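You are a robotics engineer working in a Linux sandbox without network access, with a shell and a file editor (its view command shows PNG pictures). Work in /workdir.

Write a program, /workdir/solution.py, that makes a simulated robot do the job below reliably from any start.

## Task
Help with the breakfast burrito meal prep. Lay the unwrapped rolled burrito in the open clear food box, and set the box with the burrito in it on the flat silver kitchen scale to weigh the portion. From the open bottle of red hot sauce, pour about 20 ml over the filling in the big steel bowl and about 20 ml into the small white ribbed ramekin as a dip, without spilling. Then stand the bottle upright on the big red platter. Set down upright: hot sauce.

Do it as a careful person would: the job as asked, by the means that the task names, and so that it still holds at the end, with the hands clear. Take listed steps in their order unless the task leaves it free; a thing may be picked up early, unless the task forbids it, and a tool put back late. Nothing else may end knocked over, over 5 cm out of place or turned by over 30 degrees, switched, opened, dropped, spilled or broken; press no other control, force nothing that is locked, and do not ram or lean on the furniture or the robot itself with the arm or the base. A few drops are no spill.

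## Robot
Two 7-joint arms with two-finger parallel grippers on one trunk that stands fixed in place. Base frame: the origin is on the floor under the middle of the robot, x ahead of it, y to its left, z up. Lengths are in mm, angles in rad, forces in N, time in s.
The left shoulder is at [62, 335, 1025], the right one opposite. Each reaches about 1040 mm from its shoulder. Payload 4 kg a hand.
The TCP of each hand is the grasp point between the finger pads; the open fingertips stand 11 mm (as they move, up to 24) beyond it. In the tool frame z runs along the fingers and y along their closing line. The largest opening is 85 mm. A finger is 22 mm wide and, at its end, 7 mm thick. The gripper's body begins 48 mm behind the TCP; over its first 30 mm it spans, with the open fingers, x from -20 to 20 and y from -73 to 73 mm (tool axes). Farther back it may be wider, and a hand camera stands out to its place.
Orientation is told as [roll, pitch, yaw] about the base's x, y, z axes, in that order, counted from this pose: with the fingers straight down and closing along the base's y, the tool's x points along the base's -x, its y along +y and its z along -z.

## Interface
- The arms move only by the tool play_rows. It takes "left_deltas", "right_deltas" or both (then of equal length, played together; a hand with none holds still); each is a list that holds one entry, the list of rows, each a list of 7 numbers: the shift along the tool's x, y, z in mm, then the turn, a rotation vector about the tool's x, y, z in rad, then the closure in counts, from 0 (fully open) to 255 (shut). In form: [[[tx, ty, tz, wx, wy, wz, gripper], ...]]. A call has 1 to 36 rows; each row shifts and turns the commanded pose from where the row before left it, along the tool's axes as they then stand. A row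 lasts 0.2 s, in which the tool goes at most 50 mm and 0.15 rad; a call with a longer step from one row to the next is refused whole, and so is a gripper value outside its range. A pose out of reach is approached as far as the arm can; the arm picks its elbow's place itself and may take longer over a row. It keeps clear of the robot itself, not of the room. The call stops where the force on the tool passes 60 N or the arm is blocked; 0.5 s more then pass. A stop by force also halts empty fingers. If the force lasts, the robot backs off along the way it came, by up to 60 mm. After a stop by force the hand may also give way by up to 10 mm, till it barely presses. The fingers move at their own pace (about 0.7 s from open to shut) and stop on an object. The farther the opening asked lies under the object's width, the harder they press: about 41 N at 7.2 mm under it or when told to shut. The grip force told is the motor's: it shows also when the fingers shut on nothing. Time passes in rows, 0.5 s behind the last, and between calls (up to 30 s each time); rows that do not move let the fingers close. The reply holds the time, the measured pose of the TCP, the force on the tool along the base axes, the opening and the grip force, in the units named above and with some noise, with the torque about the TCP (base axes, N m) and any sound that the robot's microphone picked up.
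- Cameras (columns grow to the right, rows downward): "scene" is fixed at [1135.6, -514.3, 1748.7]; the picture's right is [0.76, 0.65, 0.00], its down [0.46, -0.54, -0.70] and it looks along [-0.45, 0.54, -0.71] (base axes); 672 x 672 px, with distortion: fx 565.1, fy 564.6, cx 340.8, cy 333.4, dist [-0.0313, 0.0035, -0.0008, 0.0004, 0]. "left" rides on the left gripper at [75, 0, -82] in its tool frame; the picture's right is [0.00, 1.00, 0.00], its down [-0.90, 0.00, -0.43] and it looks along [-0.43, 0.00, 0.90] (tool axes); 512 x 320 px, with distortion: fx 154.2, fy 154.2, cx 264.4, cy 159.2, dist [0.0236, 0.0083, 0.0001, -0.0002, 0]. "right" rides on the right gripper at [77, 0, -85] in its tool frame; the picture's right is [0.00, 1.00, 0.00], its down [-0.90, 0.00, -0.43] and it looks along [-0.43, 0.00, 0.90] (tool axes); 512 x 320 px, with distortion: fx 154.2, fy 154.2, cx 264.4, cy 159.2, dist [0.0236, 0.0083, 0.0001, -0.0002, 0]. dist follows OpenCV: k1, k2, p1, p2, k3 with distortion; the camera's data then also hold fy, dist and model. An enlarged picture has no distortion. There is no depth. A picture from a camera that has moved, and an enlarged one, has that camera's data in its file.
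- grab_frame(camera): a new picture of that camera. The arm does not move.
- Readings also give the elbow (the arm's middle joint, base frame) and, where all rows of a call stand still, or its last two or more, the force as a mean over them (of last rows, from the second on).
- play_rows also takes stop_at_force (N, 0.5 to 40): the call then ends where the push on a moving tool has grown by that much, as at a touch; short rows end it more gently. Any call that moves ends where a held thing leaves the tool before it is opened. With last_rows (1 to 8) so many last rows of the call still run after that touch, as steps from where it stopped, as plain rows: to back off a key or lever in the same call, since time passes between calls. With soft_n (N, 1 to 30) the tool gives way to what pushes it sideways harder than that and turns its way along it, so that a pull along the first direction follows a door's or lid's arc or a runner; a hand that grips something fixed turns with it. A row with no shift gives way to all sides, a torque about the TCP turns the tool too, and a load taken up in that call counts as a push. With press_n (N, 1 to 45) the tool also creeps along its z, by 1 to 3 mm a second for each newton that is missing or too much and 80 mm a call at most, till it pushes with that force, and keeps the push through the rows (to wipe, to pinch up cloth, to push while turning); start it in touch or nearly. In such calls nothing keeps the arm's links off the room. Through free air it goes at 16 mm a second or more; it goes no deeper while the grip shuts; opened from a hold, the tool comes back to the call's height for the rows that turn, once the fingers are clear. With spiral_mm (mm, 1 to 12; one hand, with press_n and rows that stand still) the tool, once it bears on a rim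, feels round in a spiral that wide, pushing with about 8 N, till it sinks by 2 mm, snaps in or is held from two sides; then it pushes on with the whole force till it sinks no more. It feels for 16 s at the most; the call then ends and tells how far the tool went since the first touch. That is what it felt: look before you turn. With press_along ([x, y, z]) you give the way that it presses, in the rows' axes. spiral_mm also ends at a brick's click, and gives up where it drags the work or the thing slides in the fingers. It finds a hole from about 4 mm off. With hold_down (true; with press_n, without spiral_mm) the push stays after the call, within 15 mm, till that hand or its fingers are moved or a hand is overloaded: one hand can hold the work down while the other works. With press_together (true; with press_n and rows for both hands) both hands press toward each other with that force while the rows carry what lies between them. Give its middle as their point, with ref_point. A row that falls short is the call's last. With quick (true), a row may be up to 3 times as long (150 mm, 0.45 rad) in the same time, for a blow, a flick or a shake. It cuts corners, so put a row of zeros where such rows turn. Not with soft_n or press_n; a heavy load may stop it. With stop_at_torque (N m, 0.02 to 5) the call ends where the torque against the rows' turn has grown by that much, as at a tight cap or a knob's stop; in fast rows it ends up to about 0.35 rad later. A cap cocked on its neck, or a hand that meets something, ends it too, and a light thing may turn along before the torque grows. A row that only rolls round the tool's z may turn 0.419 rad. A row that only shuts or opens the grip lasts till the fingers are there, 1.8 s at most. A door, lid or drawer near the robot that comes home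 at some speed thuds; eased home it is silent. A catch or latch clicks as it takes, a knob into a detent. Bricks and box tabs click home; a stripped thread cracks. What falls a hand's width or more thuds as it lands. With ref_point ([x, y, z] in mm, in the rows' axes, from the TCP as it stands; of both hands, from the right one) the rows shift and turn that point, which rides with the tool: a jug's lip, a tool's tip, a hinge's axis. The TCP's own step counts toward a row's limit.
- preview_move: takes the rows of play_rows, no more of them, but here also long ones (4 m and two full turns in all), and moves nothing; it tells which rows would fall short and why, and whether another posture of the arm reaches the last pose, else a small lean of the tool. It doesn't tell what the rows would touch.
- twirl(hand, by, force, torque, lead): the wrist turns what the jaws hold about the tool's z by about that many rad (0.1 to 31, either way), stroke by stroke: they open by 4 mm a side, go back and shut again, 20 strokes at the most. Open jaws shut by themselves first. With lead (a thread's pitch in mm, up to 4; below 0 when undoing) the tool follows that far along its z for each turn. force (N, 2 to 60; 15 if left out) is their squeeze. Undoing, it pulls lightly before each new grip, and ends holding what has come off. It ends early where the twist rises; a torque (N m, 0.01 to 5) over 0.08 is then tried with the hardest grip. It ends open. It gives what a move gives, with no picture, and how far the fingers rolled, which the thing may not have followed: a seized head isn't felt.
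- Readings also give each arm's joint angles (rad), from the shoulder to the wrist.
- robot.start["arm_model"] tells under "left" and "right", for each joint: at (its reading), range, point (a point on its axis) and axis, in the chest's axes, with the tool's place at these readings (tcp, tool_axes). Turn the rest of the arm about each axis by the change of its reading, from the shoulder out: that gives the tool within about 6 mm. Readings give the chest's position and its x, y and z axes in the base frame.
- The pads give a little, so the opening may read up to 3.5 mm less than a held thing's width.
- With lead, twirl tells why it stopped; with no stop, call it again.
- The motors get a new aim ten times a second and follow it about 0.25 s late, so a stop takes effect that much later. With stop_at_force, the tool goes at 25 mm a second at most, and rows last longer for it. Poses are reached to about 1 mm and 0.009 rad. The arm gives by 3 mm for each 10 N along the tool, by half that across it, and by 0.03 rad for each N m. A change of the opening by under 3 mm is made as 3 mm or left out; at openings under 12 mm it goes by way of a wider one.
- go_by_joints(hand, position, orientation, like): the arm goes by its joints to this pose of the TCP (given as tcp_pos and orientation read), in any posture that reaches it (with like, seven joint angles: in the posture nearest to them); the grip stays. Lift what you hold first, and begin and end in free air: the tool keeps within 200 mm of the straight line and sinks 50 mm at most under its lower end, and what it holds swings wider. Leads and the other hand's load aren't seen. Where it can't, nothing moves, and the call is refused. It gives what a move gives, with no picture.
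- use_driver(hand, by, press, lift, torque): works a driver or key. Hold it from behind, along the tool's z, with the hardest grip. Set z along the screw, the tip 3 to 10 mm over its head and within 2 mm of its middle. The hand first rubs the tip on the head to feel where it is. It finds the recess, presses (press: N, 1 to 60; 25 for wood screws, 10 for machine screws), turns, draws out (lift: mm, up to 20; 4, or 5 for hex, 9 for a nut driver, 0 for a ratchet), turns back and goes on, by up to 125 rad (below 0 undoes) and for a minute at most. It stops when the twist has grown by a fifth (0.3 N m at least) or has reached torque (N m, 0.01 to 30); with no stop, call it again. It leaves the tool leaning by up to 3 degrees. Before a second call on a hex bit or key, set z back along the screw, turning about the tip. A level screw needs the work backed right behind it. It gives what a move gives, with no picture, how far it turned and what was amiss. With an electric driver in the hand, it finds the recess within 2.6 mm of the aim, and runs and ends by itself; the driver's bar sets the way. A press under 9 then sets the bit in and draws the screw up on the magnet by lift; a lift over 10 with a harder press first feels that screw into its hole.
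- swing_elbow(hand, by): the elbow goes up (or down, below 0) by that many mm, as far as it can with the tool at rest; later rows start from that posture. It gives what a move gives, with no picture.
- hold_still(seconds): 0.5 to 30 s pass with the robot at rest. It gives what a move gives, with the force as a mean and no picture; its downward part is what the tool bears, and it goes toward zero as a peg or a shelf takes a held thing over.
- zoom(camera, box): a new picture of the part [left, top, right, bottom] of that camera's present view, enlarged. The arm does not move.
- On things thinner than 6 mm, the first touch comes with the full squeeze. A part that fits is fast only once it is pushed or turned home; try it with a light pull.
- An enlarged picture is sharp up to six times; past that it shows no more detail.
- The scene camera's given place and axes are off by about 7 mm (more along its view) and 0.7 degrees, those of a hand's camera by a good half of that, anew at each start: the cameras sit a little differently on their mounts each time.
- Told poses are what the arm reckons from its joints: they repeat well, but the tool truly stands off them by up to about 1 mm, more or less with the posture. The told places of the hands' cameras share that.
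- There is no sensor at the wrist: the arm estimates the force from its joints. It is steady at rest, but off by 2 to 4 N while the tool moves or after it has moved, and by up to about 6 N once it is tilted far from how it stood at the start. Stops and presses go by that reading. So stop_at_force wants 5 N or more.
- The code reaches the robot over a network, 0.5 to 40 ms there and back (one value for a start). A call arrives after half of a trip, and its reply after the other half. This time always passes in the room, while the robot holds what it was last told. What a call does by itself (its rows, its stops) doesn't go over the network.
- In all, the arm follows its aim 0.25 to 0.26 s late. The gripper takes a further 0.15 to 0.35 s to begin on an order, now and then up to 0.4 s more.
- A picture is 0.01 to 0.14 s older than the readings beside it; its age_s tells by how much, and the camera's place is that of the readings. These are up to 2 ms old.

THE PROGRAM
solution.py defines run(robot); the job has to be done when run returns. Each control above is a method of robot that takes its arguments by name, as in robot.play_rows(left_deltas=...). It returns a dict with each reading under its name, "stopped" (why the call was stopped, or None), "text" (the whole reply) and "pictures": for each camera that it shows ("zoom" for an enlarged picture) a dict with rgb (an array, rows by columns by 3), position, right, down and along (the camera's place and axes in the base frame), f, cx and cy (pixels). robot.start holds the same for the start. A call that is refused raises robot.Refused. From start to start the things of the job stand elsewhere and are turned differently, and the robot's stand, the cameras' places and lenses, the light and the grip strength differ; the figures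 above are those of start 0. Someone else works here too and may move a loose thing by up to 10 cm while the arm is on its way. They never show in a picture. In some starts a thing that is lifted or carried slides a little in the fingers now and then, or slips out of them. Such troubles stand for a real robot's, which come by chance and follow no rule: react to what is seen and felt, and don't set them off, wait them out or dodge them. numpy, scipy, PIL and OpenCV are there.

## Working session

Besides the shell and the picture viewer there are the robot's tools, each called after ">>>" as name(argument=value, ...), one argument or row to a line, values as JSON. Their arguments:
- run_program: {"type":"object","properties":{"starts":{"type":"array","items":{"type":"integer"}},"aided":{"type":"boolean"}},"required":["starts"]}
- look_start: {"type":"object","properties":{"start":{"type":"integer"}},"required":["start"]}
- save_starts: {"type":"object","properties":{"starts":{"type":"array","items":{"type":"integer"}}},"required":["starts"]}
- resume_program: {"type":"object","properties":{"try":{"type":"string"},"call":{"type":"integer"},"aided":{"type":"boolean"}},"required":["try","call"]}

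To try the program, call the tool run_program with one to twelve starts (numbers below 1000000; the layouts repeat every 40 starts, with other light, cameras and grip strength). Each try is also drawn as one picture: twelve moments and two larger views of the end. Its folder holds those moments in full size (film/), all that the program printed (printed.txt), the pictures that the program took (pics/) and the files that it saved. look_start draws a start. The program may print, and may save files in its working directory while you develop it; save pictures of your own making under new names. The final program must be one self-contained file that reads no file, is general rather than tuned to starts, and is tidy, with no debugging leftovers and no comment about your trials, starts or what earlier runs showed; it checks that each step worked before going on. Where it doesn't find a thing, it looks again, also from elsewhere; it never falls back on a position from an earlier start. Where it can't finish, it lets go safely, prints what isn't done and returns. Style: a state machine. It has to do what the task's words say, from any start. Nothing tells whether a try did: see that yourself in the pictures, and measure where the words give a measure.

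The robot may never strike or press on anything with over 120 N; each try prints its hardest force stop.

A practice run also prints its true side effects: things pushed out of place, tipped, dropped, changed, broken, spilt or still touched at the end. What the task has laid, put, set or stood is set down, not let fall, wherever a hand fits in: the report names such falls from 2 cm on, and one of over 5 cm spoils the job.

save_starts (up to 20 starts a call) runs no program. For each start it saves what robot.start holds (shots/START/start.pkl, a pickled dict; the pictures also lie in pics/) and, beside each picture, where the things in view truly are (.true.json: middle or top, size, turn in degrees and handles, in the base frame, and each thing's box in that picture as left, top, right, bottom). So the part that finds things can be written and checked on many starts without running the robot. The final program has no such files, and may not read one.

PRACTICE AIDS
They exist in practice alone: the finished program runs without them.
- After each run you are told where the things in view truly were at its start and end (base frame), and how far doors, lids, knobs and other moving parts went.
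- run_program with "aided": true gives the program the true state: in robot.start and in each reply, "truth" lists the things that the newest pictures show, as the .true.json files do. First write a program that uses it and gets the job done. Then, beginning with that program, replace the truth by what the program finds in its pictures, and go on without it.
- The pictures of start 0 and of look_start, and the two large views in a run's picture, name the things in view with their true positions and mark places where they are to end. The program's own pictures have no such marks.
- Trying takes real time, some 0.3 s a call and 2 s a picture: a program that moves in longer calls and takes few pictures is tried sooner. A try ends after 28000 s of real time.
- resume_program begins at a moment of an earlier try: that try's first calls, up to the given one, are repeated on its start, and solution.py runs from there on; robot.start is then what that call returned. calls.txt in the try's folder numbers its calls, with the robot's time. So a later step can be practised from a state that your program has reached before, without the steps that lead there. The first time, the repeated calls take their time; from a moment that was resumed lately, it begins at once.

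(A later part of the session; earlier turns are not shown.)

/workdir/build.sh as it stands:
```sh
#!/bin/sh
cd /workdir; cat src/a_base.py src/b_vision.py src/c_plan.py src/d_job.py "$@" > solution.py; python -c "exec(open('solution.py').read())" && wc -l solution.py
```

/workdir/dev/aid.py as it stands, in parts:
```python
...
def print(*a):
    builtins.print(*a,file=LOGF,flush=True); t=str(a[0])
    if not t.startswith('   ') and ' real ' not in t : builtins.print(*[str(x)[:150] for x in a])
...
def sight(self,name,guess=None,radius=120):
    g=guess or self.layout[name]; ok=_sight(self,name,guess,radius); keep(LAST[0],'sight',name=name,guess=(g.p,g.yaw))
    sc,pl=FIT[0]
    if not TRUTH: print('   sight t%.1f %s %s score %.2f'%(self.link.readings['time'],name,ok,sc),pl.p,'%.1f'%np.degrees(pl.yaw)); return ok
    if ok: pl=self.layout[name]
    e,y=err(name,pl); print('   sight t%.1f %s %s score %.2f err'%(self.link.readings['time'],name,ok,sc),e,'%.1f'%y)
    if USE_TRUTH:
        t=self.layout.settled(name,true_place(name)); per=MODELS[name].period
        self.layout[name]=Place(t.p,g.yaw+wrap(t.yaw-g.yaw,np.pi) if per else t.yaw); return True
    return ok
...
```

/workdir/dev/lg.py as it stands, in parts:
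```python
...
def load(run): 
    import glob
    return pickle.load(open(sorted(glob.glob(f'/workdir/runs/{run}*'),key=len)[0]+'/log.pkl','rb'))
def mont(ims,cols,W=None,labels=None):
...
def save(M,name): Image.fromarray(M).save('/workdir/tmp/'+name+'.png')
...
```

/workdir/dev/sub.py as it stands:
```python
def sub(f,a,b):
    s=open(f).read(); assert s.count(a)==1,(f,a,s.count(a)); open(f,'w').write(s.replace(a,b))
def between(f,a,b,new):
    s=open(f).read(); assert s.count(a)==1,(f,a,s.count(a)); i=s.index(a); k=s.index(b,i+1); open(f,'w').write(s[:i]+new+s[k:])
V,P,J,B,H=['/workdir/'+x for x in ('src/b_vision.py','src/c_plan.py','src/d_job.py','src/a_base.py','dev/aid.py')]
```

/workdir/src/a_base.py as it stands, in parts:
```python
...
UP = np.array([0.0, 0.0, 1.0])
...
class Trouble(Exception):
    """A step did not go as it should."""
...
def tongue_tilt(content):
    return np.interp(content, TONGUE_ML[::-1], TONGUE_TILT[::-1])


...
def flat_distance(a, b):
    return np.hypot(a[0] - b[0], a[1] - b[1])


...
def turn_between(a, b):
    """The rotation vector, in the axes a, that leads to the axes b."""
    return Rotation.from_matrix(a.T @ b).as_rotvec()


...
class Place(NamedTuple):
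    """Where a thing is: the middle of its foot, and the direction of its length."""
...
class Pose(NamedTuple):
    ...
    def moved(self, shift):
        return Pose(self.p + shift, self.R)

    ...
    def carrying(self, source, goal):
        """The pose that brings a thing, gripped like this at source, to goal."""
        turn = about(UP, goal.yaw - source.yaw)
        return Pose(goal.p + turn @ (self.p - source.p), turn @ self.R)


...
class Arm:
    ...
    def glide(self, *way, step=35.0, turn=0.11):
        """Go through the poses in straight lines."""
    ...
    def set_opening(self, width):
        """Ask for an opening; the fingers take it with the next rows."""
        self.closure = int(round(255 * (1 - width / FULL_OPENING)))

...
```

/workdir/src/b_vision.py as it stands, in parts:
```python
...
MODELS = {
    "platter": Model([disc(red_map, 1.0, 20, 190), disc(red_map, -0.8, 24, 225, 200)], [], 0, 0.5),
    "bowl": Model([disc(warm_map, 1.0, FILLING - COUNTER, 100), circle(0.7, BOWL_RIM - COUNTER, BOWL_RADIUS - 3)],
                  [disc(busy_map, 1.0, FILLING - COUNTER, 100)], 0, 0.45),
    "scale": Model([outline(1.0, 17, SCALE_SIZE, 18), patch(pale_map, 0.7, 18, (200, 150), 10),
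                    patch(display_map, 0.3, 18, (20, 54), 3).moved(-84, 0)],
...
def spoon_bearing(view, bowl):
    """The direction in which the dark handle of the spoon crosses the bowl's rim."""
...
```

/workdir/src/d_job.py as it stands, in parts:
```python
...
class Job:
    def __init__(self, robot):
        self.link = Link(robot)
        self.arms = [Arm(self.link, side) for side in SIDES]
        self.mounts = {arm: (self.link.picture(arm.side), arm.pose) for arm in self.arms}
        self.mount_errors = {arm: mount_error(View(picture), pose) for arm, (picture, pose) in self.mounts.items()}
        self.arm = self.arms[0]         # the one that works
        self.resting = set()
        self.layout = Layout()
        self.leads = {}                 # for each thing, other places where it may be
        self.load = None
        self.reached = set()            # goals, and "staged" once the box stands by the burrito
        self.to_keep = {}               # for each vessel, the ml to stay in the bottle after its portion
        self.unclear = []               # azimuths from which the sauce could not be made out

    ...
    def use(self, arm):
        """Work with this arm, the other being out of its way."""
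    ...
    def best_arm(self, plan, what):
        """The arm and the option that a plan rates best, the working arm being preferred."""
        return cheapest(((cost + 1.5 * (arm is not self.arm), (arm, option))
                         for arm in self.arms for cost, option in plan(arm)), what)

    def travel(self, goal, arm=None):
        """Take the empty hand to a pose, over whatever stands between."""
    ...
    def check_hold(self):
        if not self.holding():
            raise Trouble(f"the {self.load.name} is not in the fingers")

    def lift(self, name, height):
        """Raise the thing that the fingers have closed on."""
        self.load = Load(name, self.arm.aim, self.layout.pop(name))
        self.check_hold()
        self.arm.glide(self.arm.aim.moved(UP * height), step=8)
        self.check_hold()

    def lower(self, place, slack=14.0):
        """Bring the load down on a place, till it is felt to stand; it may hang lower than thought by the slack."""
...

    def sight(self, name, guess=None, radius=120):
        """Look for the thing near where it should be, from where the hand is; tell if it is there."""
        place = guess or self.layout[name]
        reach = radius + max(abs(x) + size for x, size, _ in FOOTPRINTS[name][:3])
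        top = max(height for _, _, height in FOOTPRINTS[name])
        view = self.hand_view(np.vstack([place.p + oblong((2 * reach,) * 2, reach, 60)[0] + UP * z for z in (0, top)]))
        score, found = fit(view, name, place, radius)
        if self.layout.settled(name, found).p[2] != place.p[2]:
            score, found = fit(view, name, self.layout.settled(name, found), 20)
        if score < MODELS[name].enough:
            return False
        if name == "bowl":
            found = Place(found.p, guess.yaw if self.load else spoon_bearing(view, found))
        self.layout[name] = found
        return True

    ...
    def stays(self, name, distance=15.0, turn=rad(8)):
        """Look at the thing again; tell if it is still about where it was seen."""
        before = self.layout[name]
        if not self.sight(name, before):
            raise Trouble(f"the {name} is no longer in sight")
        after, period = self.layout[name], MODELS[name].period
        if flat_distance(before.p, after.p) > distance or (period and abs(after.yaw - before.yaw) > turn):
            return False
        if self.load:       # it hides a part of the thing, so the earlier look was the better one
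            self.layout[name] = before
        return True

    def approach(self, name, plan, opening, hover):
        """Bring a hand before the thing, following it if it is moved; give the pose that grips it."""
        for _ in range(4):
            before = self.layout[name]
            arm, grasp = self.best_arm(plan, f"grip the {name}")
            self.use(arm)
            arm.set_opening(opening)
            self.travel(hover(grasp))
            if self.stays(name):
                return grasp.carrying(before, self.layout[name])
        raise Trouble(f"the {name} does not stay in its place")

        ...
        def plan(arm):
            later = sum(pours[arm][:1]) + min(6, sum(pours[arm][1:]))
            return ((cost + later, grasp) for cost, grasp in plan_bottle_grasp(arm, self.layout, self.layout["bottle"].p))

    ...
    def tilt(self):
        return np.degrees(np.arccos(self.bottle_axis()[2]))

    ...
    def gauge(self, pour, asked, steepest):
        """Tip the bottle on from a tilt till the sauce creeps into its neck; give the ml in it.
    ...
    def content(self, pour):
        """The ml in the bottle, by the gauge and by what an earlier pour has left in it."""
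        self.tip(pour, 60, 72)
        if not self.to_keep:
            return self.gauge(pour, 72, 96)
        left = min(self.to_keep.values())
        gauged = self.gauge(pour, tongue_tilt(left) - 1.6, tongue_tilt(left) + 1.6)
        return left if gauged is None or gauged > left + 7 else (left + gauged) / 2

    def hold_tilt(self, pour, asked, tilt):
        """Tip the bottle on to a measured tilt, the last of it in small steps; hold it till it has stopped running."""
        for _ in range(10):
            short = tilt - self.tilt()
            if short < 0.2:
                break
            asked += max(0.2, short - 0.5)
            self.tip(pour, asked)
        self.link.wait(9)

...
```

```bash
cd /workdir/dev; cat w.py; cat wd.py; grep -h "GAUGE\|held" ../runs/023_start3[0-9]/log.txt | grep -v stop | cut -c1-90
```

```text
# ===== weighing harness =====
def read_display(j,tag):
    j.link.wait(1); j.locate('scale'); s=j.layout['scale']
    v=j.hand_view(s.at([[x,y,18] for x in(-110,-60) for y in(-45,45)])); x,y=np.meshgrid(np.arange(40,-40,-.5),np.arange(-64,-104,-.5))
    rgb,_=v.sample(s.at(np.stack([y,x,0*x+18],-1))); LOG.append(dict(tag='disp',rgb=rgb,what=tag))
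def bottle_to(j,base):
    keepv=j.reached; j.reached=keepv|{'bowl','ramekin'}
    for k in range(4):
        try:
            j.take_bottle()
            foot=j.layout.pan() if isinstance(base,str) else base
            grasp=cheapest(plan_bottle_grasp(j.arm,j.layout,foot),'reach')
            place=Place(foot,bearing(grasp.R[:,2])-bearing(j.load.grasp.R[:,2])+j.load.source.yaw)
            j.carry(j.load.pose_for(place).moved(UP*40)); j.watch_bottle(); j.lower(place)
            j.release(Place(foot),FULL_OPENING,lambda pose:[pose.back(75),pose.back(75).moved(UP*110)]); break
        except Trouble as t: print('harness',t); j.let_go()
    j.reached=keepv
def ramekin_to(j,foot):
    for k in range(3):
        try:
            j.locate('ramekin'); j.use(j.arms[0]); a=j.arm; ram=j.layout['ramekin'].p; az=a.azimuth_of(ram); R=tool_axes(az,rad(55))
            g=Pose(ram+heading(az+np.pi/2)*41+UP*35,R); a.set_opening(42); j.travel(g.moved(UP*70)); a.glide(g,step=15); a.grip(0); a.glide(g.moved(UP*60),step=10)
            t=g.moved(foot-ram); a.glide(Pose(at_height(t.p,g.p[2]+60),R),step=20); a.feel(t.moved(-UP),step=4); a.grip(42); a.glide(t.moved(UP*90)); j.layout['ramekin']=Place(foot); return
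        except Trouble as t: print('harness',t); a.grip(42); a.glide(a.aim.moved(UP*90))
_settled=Layout.settled
Layout.settled=lambda s,n,p:_settled(s,'box' if n=='ramekin' else n,p)
def run(robot):
    absorb(robot.start); JOB[0]=j=Job(robot)
    try:
        j.survey(); j.locate('scale'); j.locate('bottle'); home=j.layout['bottle'].p
        bottle_to(j,'scale'); read_display(j,'b0')
        j.reached={'boxed','weighed'}; j.inspect=lambda:State.FINISH; j.survey=lambda:State.CHOOSE; j.finish=lambda:print('reached',j.reached)
        j.run()
        bottle_to(j,'scale'); read_display(j,'b1'); bottle_to(j,at_height(j.layout['platter'].p,PLATTER_FLOOR))
        ramekin_to(j,j.layout.pan()); read_display(j,'r1')
    except Trouble as t: print('harness end',t)
    finally: pickle.dump(LOG,open('log.pkl','wb'))
from ev import *
ims=[];lab=[]
for r in runs(sys.argv[1]):
    D={d['what']:d['rgb'] for d in pickle.load(open(r+'/log.pkl','rb')) if d['tag']=='disp'}
    for k in ('b0','b1','r1'): ims.append(np.vstack([np.zeros((18,160,3)),D.get(k,np.zeros((80,160,3)))])); lab.append(os.path.basename(r)[4:]+' '+k)
save(mont(ims,6,None,lab),'m')
GAUGE bowl 62.0 aside -75 left
   held 92.59 for 92.57 keep 42.0 [-70.   26.9 170. ]
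GAUGE ramekin 39.8 aside -75 left
   held 96.10 for 96.21 keep 20.9 [  0.   0. 100.]
GAUGE bowl 59.2 aside -75 left
   held 93.26 for 93.00 keep 39.2 [-70.9  24.4 170. ]
GAUGE ramekin None aside -75 left
   held 97.18 for 97.01 keep 17.5 [  0.   0. 100.]
GAUGE bowl 67.5 aside -75 left
   held 91.95 for 91.85 keep 47.5 [-56.2  49.7 170. ]
GAUGE ramekin None aside -75 left
   held 94.71 for 94.89 keep 26.8 [  0.   0. 100.]
GAUGE bowl 65.9 aside 75 right
   held 92.23 for 92.06 keep 45.9 [-68.  -31.7 170. ]
GAUGE ramekin 38.4 aside -75 right
   held 96.27 for 96.05 keep 21.5 [  0.   0. 100.]
GAUGE bowl 77.7 aside -75 left
   held 90.63 for 90.52 keep 57.7 [-70.9  24.4 170. ]
GAUGE ramekin 55.9 aside -75 left
   held 93.41 for 93.43 keep 36.3 [  0.   0. 100.]
GAUGE bowl 60.0 aside -75 left
   held 92.77 for 92.88 keep 40.0 [-30.5  68.5 170. ]
GAUGE ramekin 40.0 aside -75 left
   held 96.40 for 96.33 keep 20.4 [  0.   0. 100.]
GAUGE bowl 75.7 aside -75 left
   held 90.67 for 90.78 keep 55.7 [-56.2  49.7 170. ]
GAUGE ramekin None aside -75 left
   held 93.49 for 93.40 keep 36.6 [  0.   0. 100.]
GAUGE bowl 60.9 aside -75 left
   held 92.91 for 92.74 keep 40.9 [-70.9  24.4 170. ]
GAUGE ramekin 42.1 aside -75 left
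   held 96.22 for 96.20 keep 20.9 [  0.   0. 100.]
GAUGE bowl 69.3 aside -75 left
   held 91.68 for 91.61 keep 49.3 [-56.2  49.7 170. ]
GAUGE ramekin 52.4 aside -75 left
   held 94.35 for 94.30 keep 30.6 [  0.   0. 100.]
GAUGE bowl 72.8 aside 75 right
   held 91.22 for 91.16 keep 52.8 [-68.  -31.7 170. ]
GAUGE ramekin 49.9 aside -75 right
   held 94.36 for 94.22 keep 31.1 [  0.   0. 100.]
```

```bash
cd /workdir/dev; python - <<'E'
from sub import *
sub(J,'''    def sight(self, name, guess=None, radius=120):
        """Look for the thing near where it should be, from where the hand is; tell if it is there."""
        place = guess or self.layout[name]
''','''    def sight(self, name, guess=None, radius=120):
        """Look for the thing near a guess or its known place, from where the hand is; tell if it is there."""
        place = guess or self.layout[name]
''')
sub(J,'''        if score < MODELS[name].enough:
            return False
        if name == "bowl":
            found = Place(found.p, guess.yaw if self.load else spoon_bearing(view, found))
''','''        expected = guess is None and flat_distance(found.p, place.p) < 15
        if score < MODELS[name].enough * (0.7 if expected else 1):
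            return False
        if name == "bowl":
            found = Place(found.p, place.yaw if self.load else spoon_bearing(view, found))
''')
sub(J,'''        if not self.sight(name, before):
            raise Trouble(f"the {name} is no longer in sight")''','''        if not self.sight(name):
            raise Trouble(f"the {name} is no longer in sight")''')
sub(J,'''        for _ in range(4):
            before = self.layout[name]
            arm, grasp = self.best_arm(plan, f"grip the {name}")
            self.use(arm)
            arm.set_opening(opening)
            self.travel(hover(grasp))
            if self.stays(name):
                return grasp.carrying(before, self.layout[name])
''','''        def fresh(arm):
            for cost, grasp in plan(arm):
                yield cost + sum(np.linalg.norm(turn_between(grasp.R, axes)) < 0.3 for axes in self.tried), grasp

        for _ in range(4):
            before = self.layout[name]
            arm, grasp = self.best_arm(fresh, f"grip the {name}")
            self.tried.append(grasp.R)
            self.use(arm)
            arm.set_opening(opening)
            self.travel(hover(grasp))
            if self.stays(name):
                return grasp.carrying(before, self.layout[name])
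            self.tried.pop()
''')
sub(J,'''        self.load = None
        self.reached = set() ''','''        self.load = None
        self.tried = []                 # tool axes of the grasps that have come to nothing since the last good one
        self.reached = set() ''')
sub(J,'''        self.arm.glide(self.arm.aim.moved(UP * height), step=8)
        self.check_hold()
''','''        self.arm.glide(self.arm.aim.moved(UP * height), step=8)
        self.check_hold()
        self.tried = []
''')
sub(H,"g=guess or self.layout[name]; ok=_sight","g=guess or self.layout[name]; ok=_sight")
E
cd ..; ./build.sh dev/aid.py dev/w.py
```

```text
1674 solution.py
```

>>> run_program(
  starts=[0,1,3,4,5,7],
  aided=true,
)

```text
start 0: the program ran to its end; ended at 385 s after 206 calls; force stops 0; side effects: ramekin was pushed out of place; picture: runs/024_start0/film.png
truly, at the start (base frame, mm): rolled burrito middle [716.0, 72.0, 932.0]; food box top [925.0, 377.0, 914.0], turned -73.0 degrees; food box middle [925.0, 377.0, 940.0], turned -73.0 degrees; kitchen scale pan top [598.0, 310.0, 928.0], turned -90.0 degrees; hot sauce bottle middle [721.0, -271.0, 1001.0], turned -163.0 degrees; steel mixing bowl middle [954.0, -157.0, 963.0], turned 180.0 degrees; ramekin middle [878.0, 170.0, 933.0], turned -174.0 degrees; red platter top [614.0, -19.0, 914.0], turned 180.0 degrees; kitchen scale tare button middle [494.0, 255.0, 929.0], slid to -0.0 (shut 0.0, open 2.0); lid middle [550.0, -280.0, 919.0], turned 180.0 degrees; red platter middle [614.0, 1.0, 922.0], turned 180.0 degrees; kitchen scale middle [580.0, 310.0, 919.0], turned -90.0 degrees
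truly, at the end (base frame, mm): rolled burrito middle [716.0, 72.0, 932.0]; food box top [925.0, 377.0, 914.0], turned -73.0 degrees; food box middle [925.0, 377.0, 940.0], turned -73.0 degrees; kitchen scale pan top [598.0, 310.0, 928.0], turned -90.0 degrees; hot sauce bottle middle [608.0, 3.0, 1005.0], turned -153.0 degrees; steel mixing bowl middle [954.0, -157.0, 963.0], turned 180.0 degrees; ramekin middle [601.0, 319.0, 951.0], turned -174.0 degrees; red platter top [614.0, -19.0, 914.0], turned 180.0 degrees; kitchen scale tare button middle [494.0, 255.0, 929.0], slid to -0.0 (shut 0.0, open 2.0); kitchen scale middle [580.0, 310.0, 919.0], turned -90.0 degrees; red platter middle [614.0, 1.0, 922.0], turned 180.0 degrees
truly, parts that move: kitchen scale tare button slides from 0 (shut) to 2 (open) mm: -0 at the start, -0 to -0 on the way, -0 at the end; carton flap turns from 48 (shut) to -35 (open) degrees: 0 at the start, 0 to 0 on the way, 0 at the end
GAUGE bowl 64.3 aside 75 right
GAUGE ramekin 48.6 aside -75 right
reached {'bowl', 'ramekin', 'weighed', 'stood', 'boxed'}

start 1: the program ran to its end; ended at 362 s after 200 calls; force stops 0; side effects: ramekin was pushed out of place; picture: runs/024_start1/film.png
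truly, at the start (base frame, mm): rolled burrito middle [716.0, 122.0, 932.0]; food box top [987.0, 320.0, 914.0], turned 3.0 degrees; food box middle [987.0, 320.0, 940.0], turned 3.0 degrees; kitchen scale pan top [598.0, 360.0, 928.0], turned -90.0 degrees; hot sauce bottle middle [657.0, -224.0, 1001.0], turned 126.0 degrees; steel mixing bowl middle [954.0, -107.0, 963.0], turned 180.0 degrees; ramekin middle [875.0, 168.0, 933.0], turned 5.0 degrees; red platter top [614.0, 31.0, 914.0], turned 180.0 degrees; kitchen scale tare button middle [494.0, 305.0, 929.0], slid to -0.0 (shut 0.0, open 2.0); lid middle [550.0, -230.0, 919.0], turned 180.0 degrees; red platter middle [614.0, 51.0, 922.0], turned 180.0 degrees; kitchen scale middle [580.0, 360.0, 919.0], turned -90.0 degrees
truly, at the end (base frame, mm): rolled burrito middle [716.0, 122.0, 932.0]; food box top [987.0, 320.0, 914.0], turned 3.0 degrees; food box middle [987.0, 320.0, 940.0], turned 3.0 degrees; kitchen scale pan top [598.0, 360.0, 928.0], turned -90.0 degrees; hot sauce bottle middle [617.0, 69.0, 1005.0], turned 161.0 degrees; steel mixing bowl middle [954.0, -107.0, 963.0], turned 180.0 degrees; ramekin middle [606.0, 362.0, 951.0], turned 9.0 degrees; red platter top [614.0, 31.0, 914.0], turned 180.0 degrees; kitchen scale tare button middle [494.0, 305.0, 929.0], slid to -0.0 (shut 0.0, open 2.0); kitchen scale middle [580.0, 360.0, 919.0], turned -90.0 degrees; red platter middle [614.0, 51.0, 922.0], turned 180.0 degrees
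truly, parts that move: kitchen scale tare button slides from 0 (shut) to 2 (open) mm: -0 at the start, -0 to -0 on the way, -0 at the end; island right drawer slides from 0 (shut) to 360 (open) mm: 0 at the start, 0 to 0 on the way, 0 at the end
GAUGE bowl 73.7 aside -75 left
GAUGE ramekin 51.9 aside -75 left
reached {'boxed', 'weighed', 'stood', 'bowl', 'ramekin'}

start 3: the program ran to its end; ended at 435 s after 244 calls; force stops 0; side effects: none; picture: runs/024_start3/film.png
truly, at the start (base frame, mm): rolled burrito middle [766.0, 72.0, 932.0]; food box top [833.0, 313.0, 914.0], turned -106.0 degrees; food box middle [833.0, 313.0, 940.0], turned -106.0 degrees; kitchen scale pan top [648.0, 310.0, 928.0], turned -90.0 degrees; hot sauce bottle middle [699.0, -268.0, 1001.0], turned 141.0 degrees; steel mixing bowl middle [1004.0, -157.0, 963.0], turned 180.0 degrees; ramekin middle [930.0, 100.0, 933.0], turned 180.0 degrees; red platter top [664.0, -19.0, 914.0], turned 180.0 degrees; kitchen scale tare button middle [544.0, 255.0, 929.0], slid to -0.0 (shut 0.0, open 2.0); lid middle [600.0, -280.0, 919.0], turned 180.0 degrees; kitchen scale middle [630.0, 310.0, 919.0], turned -90.0 degrees
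truly, at the end (base frame, mm): rolled burrito middle [766.0, 72.0, 932.0]; food box top [833.0, 313.0, 914.0], turned -106.0 degrees; food box middle [833.0, 313.0, 940.0], turned -106.0 degrees; kitchen scale pan top [648.0, 310.0, 928.0], turned -90.0 degrees; hot sauce bottle middle [662.0, 5.0, 1005.0], turned 166.0 degrees; steel mixing bowl middle [1004.0, -157.0, 963.0], turned 180.0 degrees; ramekin middle [930.0, 100.0, 933.0], turned 180.0 degrees; red platter top [664.0, -19.0, 914.0], turned 180.0 degrees; red platter middle [664.0, 1.0, 922.0], turned 180.0 degrees; flour tortilla middle [1127.0, 13.0, 930.0], its own corners [[1066.0, -43.0, 927.0], [1184.0, -49.0, 932.0], [1188.0, 69.0, 936.0], [1068.0, 77.0, 930.0]], 100% lying open; flour tortilla middle [1130.0, 10.0, 937.0], its own corners [[1165.0, -67.0, 938.0], [1205.0, 44.0, 945.0], [1096.0, 86.0, 942.0], [1052.0, -25.0, 935.0]], 100% lying open; flour tortilla middle [1136.0, 11.0, 941.0], its own corners [[1188.0, 79.0, 948.0], [1077.0, 70.0, 940.0], [1069.0, -40.0, 937.0], [1201.0, -40.0, 947.0]], 100% lying open; flour tortilla middle [1135.0, 15.0, 936.0], its own corners [[1211.0, 42.0, 945.0], [1106.0, 94.0, 942.0], [1056.0, -13.0, 932.0], [1164.0, -65.0, 935.0]], 100% lying open; square plate middle [1117.0, 3.0, 919.0], turned 177.0 degrees; flour tortilla middle [1130.0, 15.0, 922.0], its own corners [[1209.0, 39.0, 931.0], [1104.0, 96.0, 930.0], [1049.0, 1.0, 921.0], [1144.0, -68.0, 922.0]], 100% lying open; flour tortilla middle [1128.0, 7.0, 925.0], its own corners [[1043.0, 10.0, 924.0], [1114.0, -75.0, 925.0], [1211.0, 5.0, 934.0], [1130.0, 89.0, 931.0]], 100% lying open
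truly, parts that move: kitchen scale tare button slides from 0 (shut) to 2 (open) mm: -0 at the start, -0 to -0 on the way, -0 at the end; island right drawer slides from 0 (shut) to 360 (open) mm: 0 at the start, 0 to 0 on the way, 0 at the end
GAUGE bowl 57.7 aside -75 left
GAUGE ramekin 36.8 aside -75 left
reached {'ramekin', 'boxed', 'bowl', 'weighed', 'stood'}
harness the bottle has slid in the fingers
harness the bottle has slid in the fingers
harness the left arm fell short of its aim
harness end the left arm fell short of its aim

start 4: the program ran to its end; ended at 392 s after 218 calls; force stops 0; side effects: none; picture: runs/024_start4/film.png
truly, at the start (base frame, mm): rolled burrito middle [766.0, 72.0, 932.0]; food box top [870.0, 358.0, 914.0], turned 134.0 degrees; food box middle [870.0, 358.0, 940.0], turned 134.0 degrees; kitchen scale pan top [648.0, 310.0, 928.0], turned -90.0 degrees; hot sauce bottle middle [681.0, -251.0, 1001.0], turned -140.0 degrees; steel mixing bowl middle [1004.0, -157.0, 963.0], turned 180.0 degrees; ramekin middle [934.0, 77.0, 933.0], turned 108.0 degrees; red platter top [664.0, -19.0, 914.0], turned 180.0 degrees; kitchen scale tare button middle [544.0, 255.0, 929.0], slid to -0.0 (shut 0.0, open 2.0); lid middle [600.0, -280.0, 919.0], turned 180.0 degrees; red platter middle [664.0, 1.0, 922.0], turned 180.0 degrees; kitchen scale middle [630.0, 310.0, 919.0], turned -90.0 degrees
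truly, at the end (base frame, mm): rolled burrito middle [766.0, 72.0, 932.0]; food box top [870.0, 358.0, 914.0], turned 134.0 degrees; food box middle [870.0, 358.0, 940.0], turned 134.0 degrees; kitchen scale pan top [648.0, 310.0, 928.0], turned -90.0 degrees; hot sauce bottle middle [657.0, 9.0, 1005.0], turned -133.0 degrees; steel mixing bowl middle [1004.0, -157.0, 963.0], turned 180.0 degrees; ramekin middle [934.0, 77.0, 933.0], turned 108.0 degrees; red platter top [664.0, -19.0, 914.0], turned 180.0 degrees; red platter middle [664.0, 1.0, 922.0], turned 180.0 degrees; flour tortilla middle [1130.0, 10.0, 937.0], its own corners [[1165.0, -67.0, 938.0], [1205.0, 44.0, 945.0], [1096.0, 86.0, 942.0], [1052.0, -25.0, 935.0]], 100% lying open; flour tortilla middle [1127.0, 13.0, 930.0], its own corners [[1066.0, -43.0, 927.0], [1184.0, -49.0, 932.0], [1188.0, 69.0, 936.0], [1068.0, 77.0, 930.0]], 100% lying open; flour tortilla middle [1136.0, 11.0, 941.0], its own corners [[1188.0, 79.0, 948.0], [1077.0, 70.0, 940.0], [1069.0, -40.0, 937.0], [1201.0, -40.0, 947.0]], 100% lying open; flour tortilla middle [1135.0, 15.0, 936.0], its own corners [[1211.0, 42.0, 945.0], [1106.0, 94.0, 942.0], [1056.0, -13.0, 932.0], [1164.0, -65.0, 935.0]], 100% lying open; square plate middle [1117.0, 3.0, 919.0], turned 177.0 degrees; flour tortilla middle [1133.0, 7.0, 932.0], its own corners [[1084.0, -59.0, 930.0], [1200.0, -44.0, 939.0], [1184.0, 74.0, 939.0], [1064.0, 58.0, 931.0]], 100% lying open; flour tortilla middle [1128.0, 7.0, 925.0], its own corners [[1043.0, 10.0, 924.0], [1114.0, -75.0, 925.0], [1211.0, 5.0, 934.0], [1130.0, 89.0, 931.0]], 100% lying open
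truly, parts that move: kitchen scale tare button slides from 0 (shut) to 2 (open) mm: -0 at the start, -0 to -0 on the way, -0 at the end
harness the bottle has slid in the fingers
GAUGE bowl 68.4 aside -75 left
GAUGE ramekin 42.2 aside -75 left
reached {'bowl', 'boxed', 'stood', 'weighed', 'ramekin'}
harness the left arm fell short of its aim
harness end the left arm fell short of its aim

start 5: the program ran to its end; ended at 351 s after 194 calls; force stops 0; side effects: none; picture: runs/024_start5/film.png
truly, at the start (base frame, mm): rolled burrito middle [716.0, 72.0, 932.0]; food box top [878.0, 443.0, 914.0], turned -21.0 degrees; food box middle [878.0, 443.0, 940.0], turned -21.0 degrees; kitchen scale pan top [598.0, 310.0, 928.0], turned -90.0 degrees; hot sauce bottle middle [681.0, -311.0, 1001.0], turned 55.0 degrees; steel mixing bowl middle [954.0, -157.0, 963.0], turned 180.0 degrees; ramekin middle [970.0, 276.0, 933.0], turned 45.0 degrees; red platter top [614.0, -19.0, 914.0], turned 180.0 degrees; kitchen scale tare button middle [494.0, 255.0, 929.0], slid to -0.0 (shut 0.0, open 2.0); kitchen scale middle [580.0, 310.0, 919.0], turned -90.0 degrees; lid middle [550.0, -280.0, 919.0], turned 180.0 degrees; red platter middle [614.0, 1.0, 922.0], turned 180.0 degrees
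truly, at the end (base frame, mm): rolled burrito middle [716.0, 72.0, 932.0]; food box top [878.0, 443.0, 914.0], turned -21.0 degrees; food box middle [878.0, 443.0, 940.0], turned -21.0 degrees; kitchen scale pan top [598.0, 310.0, 928.0], turned -90.0 degrees; hot sauce bottle middle [611.0, 5.0, 1005.0], turned 80.0 degrees; steel mixing bowl middle [954.0, -157.0, 963.0], turned 180.0 degrees; ramekin middle [970.0, 276.0, 933.0], turned 45.0 degrees; red platter top [614.0, -19.0, 914.0], turned 180.0 degrees; lid middle [1150.0, 400.0, 923.0], turned 180.0 degrees; kitchen scale middle [580.0, 310.0, 919.0], turned -90.0 degrees; flour tortilla middle [1085.0, 15.0, 936.0], its own corners [[1161.0, 42.0, 945.0], [1056.0, 95.0, 942.0], [1006.0, -13.0, 932.0], [1114.0, -65.0, 935.0]], 100% lying open; flour tortilla middle [1077.0, 13.0, 930.0], its own corners [[1016.0, -43.0, 927.0], [1134.0, -49.0, 932.0], [1138.0, 69.0, 936.0], [1018.0, 77.0, 930.0]], 100% lying open; flour tortilla middle [1080.0, 10.0, 937.0], its own corners [[1115.0, -67.0, 938.0], [1155.0, 44.0, 945.0], [1046.0, 86.0, 942.0], [1002.0, -25.0, 935.0]], 100% lying open; flour tortilla middle [1086.0, 11.0, 941.0], its own corners [[1138.0, 79.0, 948.0], [1027.0, 70.0, 940.0], [1019.0, -40.0, 937.0], [1151.0, -40.0, 947.0]], 100% lying open; island right drawer middle [730.0, 372.0, 752.0], slid to 0.0 (shut 0.0, open 360.0); flour tortilla middle [1080.0, 15.0, 922.0], its own corners [[1159.0, 39.0, 931.0], [1054.0, 96.0, 930.0], [999.0, 1.0, 921.0], [1094.0, -68.0, 922.0]], 100% lying open
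truly, parts that move: kitchen scale tare button slides from 0 (shut) to 2 (open) mm: -0 at the start, -0 to -0 on the way, -0 at the end; island right drawer slides from 0 (shut) to 360 (open) mm: 0 at the start, 0 to 0 on the way, 0 at the end
GAUGE bowl 73.9 aside -75 left
GAUGE ramekin 54.6 aside 75 left
reached {'boxed', 'bowl', 'ramekin', 'weighed', 'stood'}
harness the left arm fell short of its aim
harness end the left arm fell short of its aim

start 7: the program ran to its end; ended at 376 s after 211 calls; force stops 0; side effects: ramekin was pushed out of place; picture: runs/024_start7/film.png
truly, at the start (base frame, mm): rolled burrito middle [716.0, 122.0, 932.0]; food box top [854.0, 441.0, 914.0], turned -91.0 degrees; food box middle [854.0, 441.0, 940.0], turned -91.0 degrees; kitchen scale pan top [598.0, 360.0, 928.0], turned -90.0 degrees; hot sauce bottle middle [681.0, -254.0, 1001.0], turned 168.0 degrees; steel mixing bowl middle [954.0, -107.0, 963.0], turned 180.0 degrees; ramekin middle [872.0, 182.0, 933.0], turned -76.0 degrees; red platter top [614.0, 31.0, 914.0], turned 180.0 degrees; kitchen scale tare button middle [494.0, 305.0, 929.0], slid to -0.0 (shut 0.0, open 2.0); lid middle [550.0, -230.0, 919.0], turned 180.0 degrees; red platter middle [614.0, 51.0, 922.0], turned 180.0 degrees; kitchen scale middle [580.0, 360.0, 919.0], turned -90.0 degrees
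truly, at the end (base frame, mm): rolled burrito middle [716.0, 122.0, 932.0]; food box top [854.0, 441.0, 914.0], turned -91.0 degrees; food box middle [854.0, 441.0, 940.0], turned -91.0 degrees; kitchen scale pan top [598.0, 360.0, 928.0], turned -90.0 degrees; hot sauce bottle middle [613.0, 58.0, 1005.0], turned -166.0 degrees; steel mixing bowl middle [954.0, -107.0, 963.0], turned 180.0 degrees; ramekin middle [601.0, 366.0, 951.0], turned -76.0 degrees; kitchen scale tare button middle [494.0, 305.0, 929.0], slid to -0.0 (shut 0.0, open 2.0); kitchen scale middle [580.0, 360.0, 919.0], turned -90.0 degrees; red platter middle [614.0, 51.0, 922.0], turned 180.0 degrees
truly, parts that move: kitchen scale tare button slides from 0 (shut) to 2 (open) mm: -0 at the start, -0 to -0 on the way, -0 at the end; island right drawer slides from 0 (shut) to 360 (open) mm: 0 at the start, 0 to 0 on the way, 0 at the end
GAUGE bowl 62.1 aside -75 left
GAUGE ramekin None aside -75 left
reached {'ramekin', 'boxed', 'bowl', 'stood', 'weighed'}
```

```bash
cd /workdir/dev; python wd.py 024; grep -h "GAUGE\|held" ../runs/024_start*/log.txt | grep -v stop | cut -c1-60
```

```text
GAUGE bowl 64.3 aside 75 right
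   held 92.38 for 92.27 keep 44.3 [-29.3 -69.  170. ]
GAUGE ramekin 48.6 aside -75 right
   held 94.99 for 94.99 keep 26.1 [  0.   0. 100.]
GAUGE bowl 73.7 aside -75 left
   held 90.91 for 91.05 keep 53.7 [-70.   26.9 170. ]
GAUGE ramekin 51.9 aside -75 left
   held 94.10 for 93.89 keep 33.3 [  0.   0. 100.]
GAUGE bowl 57.7 aside -75 left
   held 93.13 for 93.22 keep 37.7 [-57.9  47.7 170. ]
GAUGE ramekin 36.8 aside -75 left
   held 97.23 for 96.99 keep 17.6 [  0.   0. 100.]
GAUGE bowl 68.4 aside -75 left
   held 92.06 for 91.74 keep 48.4 [-56.2  49.7 170. ]
GAUGE ramekin 42.2 aside -75 left
   held 95.49 for 95.45 keep 24.1 [  0.   0. 100.]
GAUGE bowl 73.9 aside -75 left
   held 90.95 for 91.01 keep 53.9 [-30.5  68.5 170. ]
GAUGE ramekin 54.6 aside 75 left
   held 94.07 for 93.71 keep 34.5 [  0.   0. 100.]
GAUGE bowl 62.1 aside -75 left
   held 92.70 for 92.56 keep 42.1 [-70.9  24.4 170. ]
GAUGE ramekin None aside -75 left
   held 96.30 for 96.15 keep 21.1 [  0.   0. 100.]
```

View /workdir/tmp/m.png

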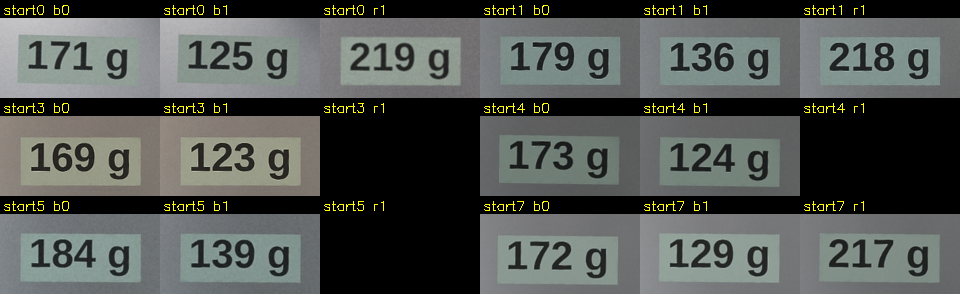

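```bash
cd /workdir/runs; for r in $(grep -l "GAUGE ramekin None" 02[234]*/log.txt); do echo $r; grep -B9 "GAUGE ramekin None" $r | grep "neck\|GAUGE" | awk '{print $2,$4,$9}' | tr '\n' ';'; echo; grep "held" $r | grep for | cut -c1-40; done
```

```text
022_start27/log.txt
bowl aside ;t229.5 45.20 12.0;t252.4 87.88 31.2;t263.6 45.06 54.5;t268.2 89.25 18.5;ramekin aside ;
   held 92.00 for 92.03 keep 46.2 [-31.1
   held 95.07 for 94.95 keep 26.3 [  0. 
022_start29/log.txt
bowl aside ;t216.9 44.99 20.0;t240.3 86.88 37.5;t252.0 44.81 55.5;t256.4 88.82 16.8;ramekin aside ;
   held 91.52 for 91.13 keep 53.0 [-70.9
   held 94.21 for 94.38 keep 30.1 [  0. 
023_start31/log.txt
bowl aside ;t220.4 44.65 12.2;t245.9 88.88 39.5;t257.6 44.93 40.0;t262.1 91.13 13.2;ramekin aside ;
   held 93.26 for 93.00 keep 39.2 [-70.9
   held 97.18 for 97.01 keep 17.5 [  0. 
023_start32/log.txt
bowl aside ;t219.1 44.98 25.2;t244.0 87.71 40.0;t255.7 45.07 17.5;t260.3 89.49 10.0;ramekin aside ;
   held 91.95 for 91.85 keep 47.5 [-56.2
   held 94.71 for 94.89 keep 26.8 [  0. 
023_start36/log.txt
bowl aside ;t233.2 45.14 16.0;t256.5 86.38 34.8;t268.7 45.03 22.2;t273.3 88.06 10.0;ramekin aside ;
   held 90.67 for 90.78 keep 55.7 [-56.2
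   held 93.49 for 93.40 keep 36.6 [  0. 
024_start7/log.txt
t202.8 87.05 40.2;t214.3 43.66 59.0;t218.8 88.76 38.8;t219.6 89.81 37.2;t220.4 90.69 35.0;t221.2 91.20 32.0;t222.0 91.87 26.2;ramekin aside ;
   held 92.70 for 92.56 keep 42.1 [-70.9
   held 96.30 for 96.15 keep 21.1 [  0. 
```

```bash
cd /workdir/dev; python - <<'E'
from lg import *
ims=[];lab=[]
for r,ts in (('022_start27',(252.4,263.6,268.2)),('022_start29',(240.3,252.0,256.4)),('023_start31',(245.9,257.6,262.1)),('023_start32',(244.0,255.7,260.3)),('023_start36',(256.5,268.7,273.3))):
    L=[d for d in load(r) if d['tag']=='neck']
    for t in ts:
        d=min(L,key=lambda d:abs(d['read']['time']-t)); ims.append(d['rgb']); lab.append('%s %.0f'%(r,t))
save(mont(ims,3,400,lab),'m')
E
```

```text
(no output)
```

View /workdir/tmp/m.png

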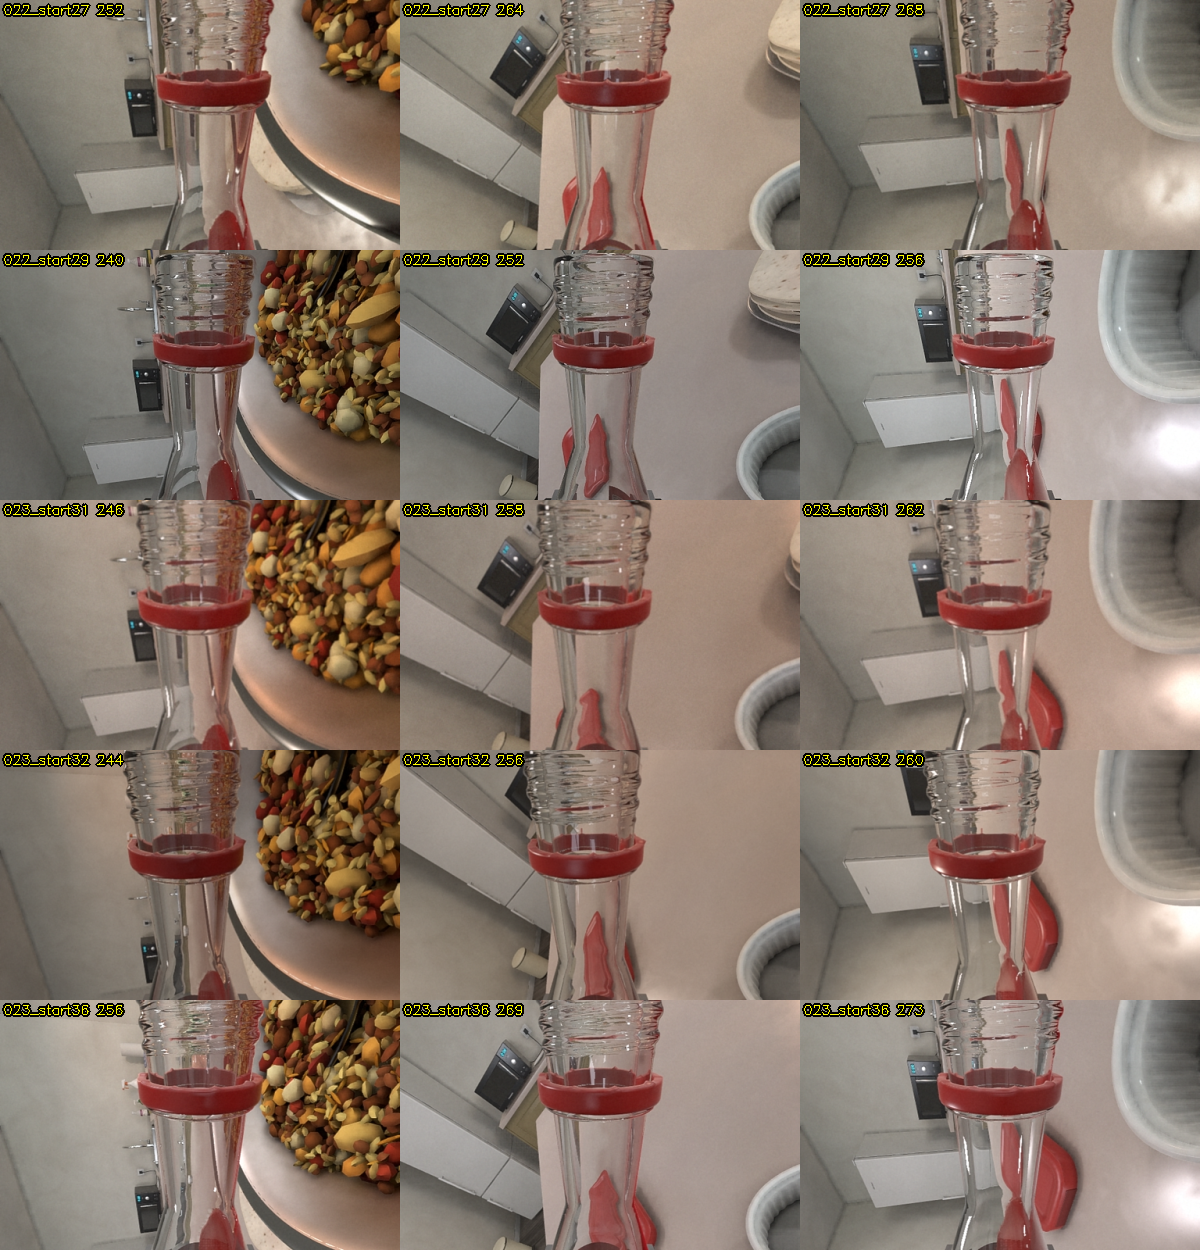

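```bash
cd /workdir/dev; python - <<'E'
from sub import *
sub(J,'''        gauged = self.gauge(pour, tongue_tilt(left) - 1.6, tongue_tilt(left) + 1.6)
        return left if gauged is None or gauged > left + 7 else (left + gauged) / 2
''','''        expected = tongue_tilt(left) + 72 - self.tilt()
        gauged = self.gauge(pour, expected - 1.6, expected + 1.6)
        return left if gauged is None or gauged > left + 7 else (left + 2 * gauged) / 3
''')
sub(J,"            if short < 0.2:","            if short < 0.35:")
E
cd ..; ./build.sh dev/aid.py; awk 'length>120{print FILENAME": "FNR": "length}' src/*.py; python - <<'E'
import ast,re
s=''.join(open('/workdir/src/'+f).read() for f in ('a_base.py','b_vision.py','c_plan.py','d_job.py'))
t=ast.parse(s); names=set()
for n in ast.walk(t):
    if isinstance(n,(ast.FunctionDef,ast.ClassDef)): names.add(n.name)
    if isinstance(n,ast.Name) and isinstance(n.ctx,ast.Store): names.add(n.id)
    if isinstance(n,ast.alias): names.add(n.asname or n.name)
    if isinstance(n,ast.Attribute) and isinstance(n.ctx,ast.Store): names.add(n.attr)
    if isinstance(n,ast.arg): names.add(n.arg)
print([n for n in names if len(re.findall(r'\b'+n+r'\b',s))<2])
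E
```

```text
1636 solution.py
src/d_job.py: 374: 122
['stage_box', 'take_box', 'weigh_box', 'stand_bottle', 'choose', 'survey', 'take_bottle', 'inspect', 'take_burrito', 'recover', 'lay_burrito', 'PLATTER_SIZE']
```

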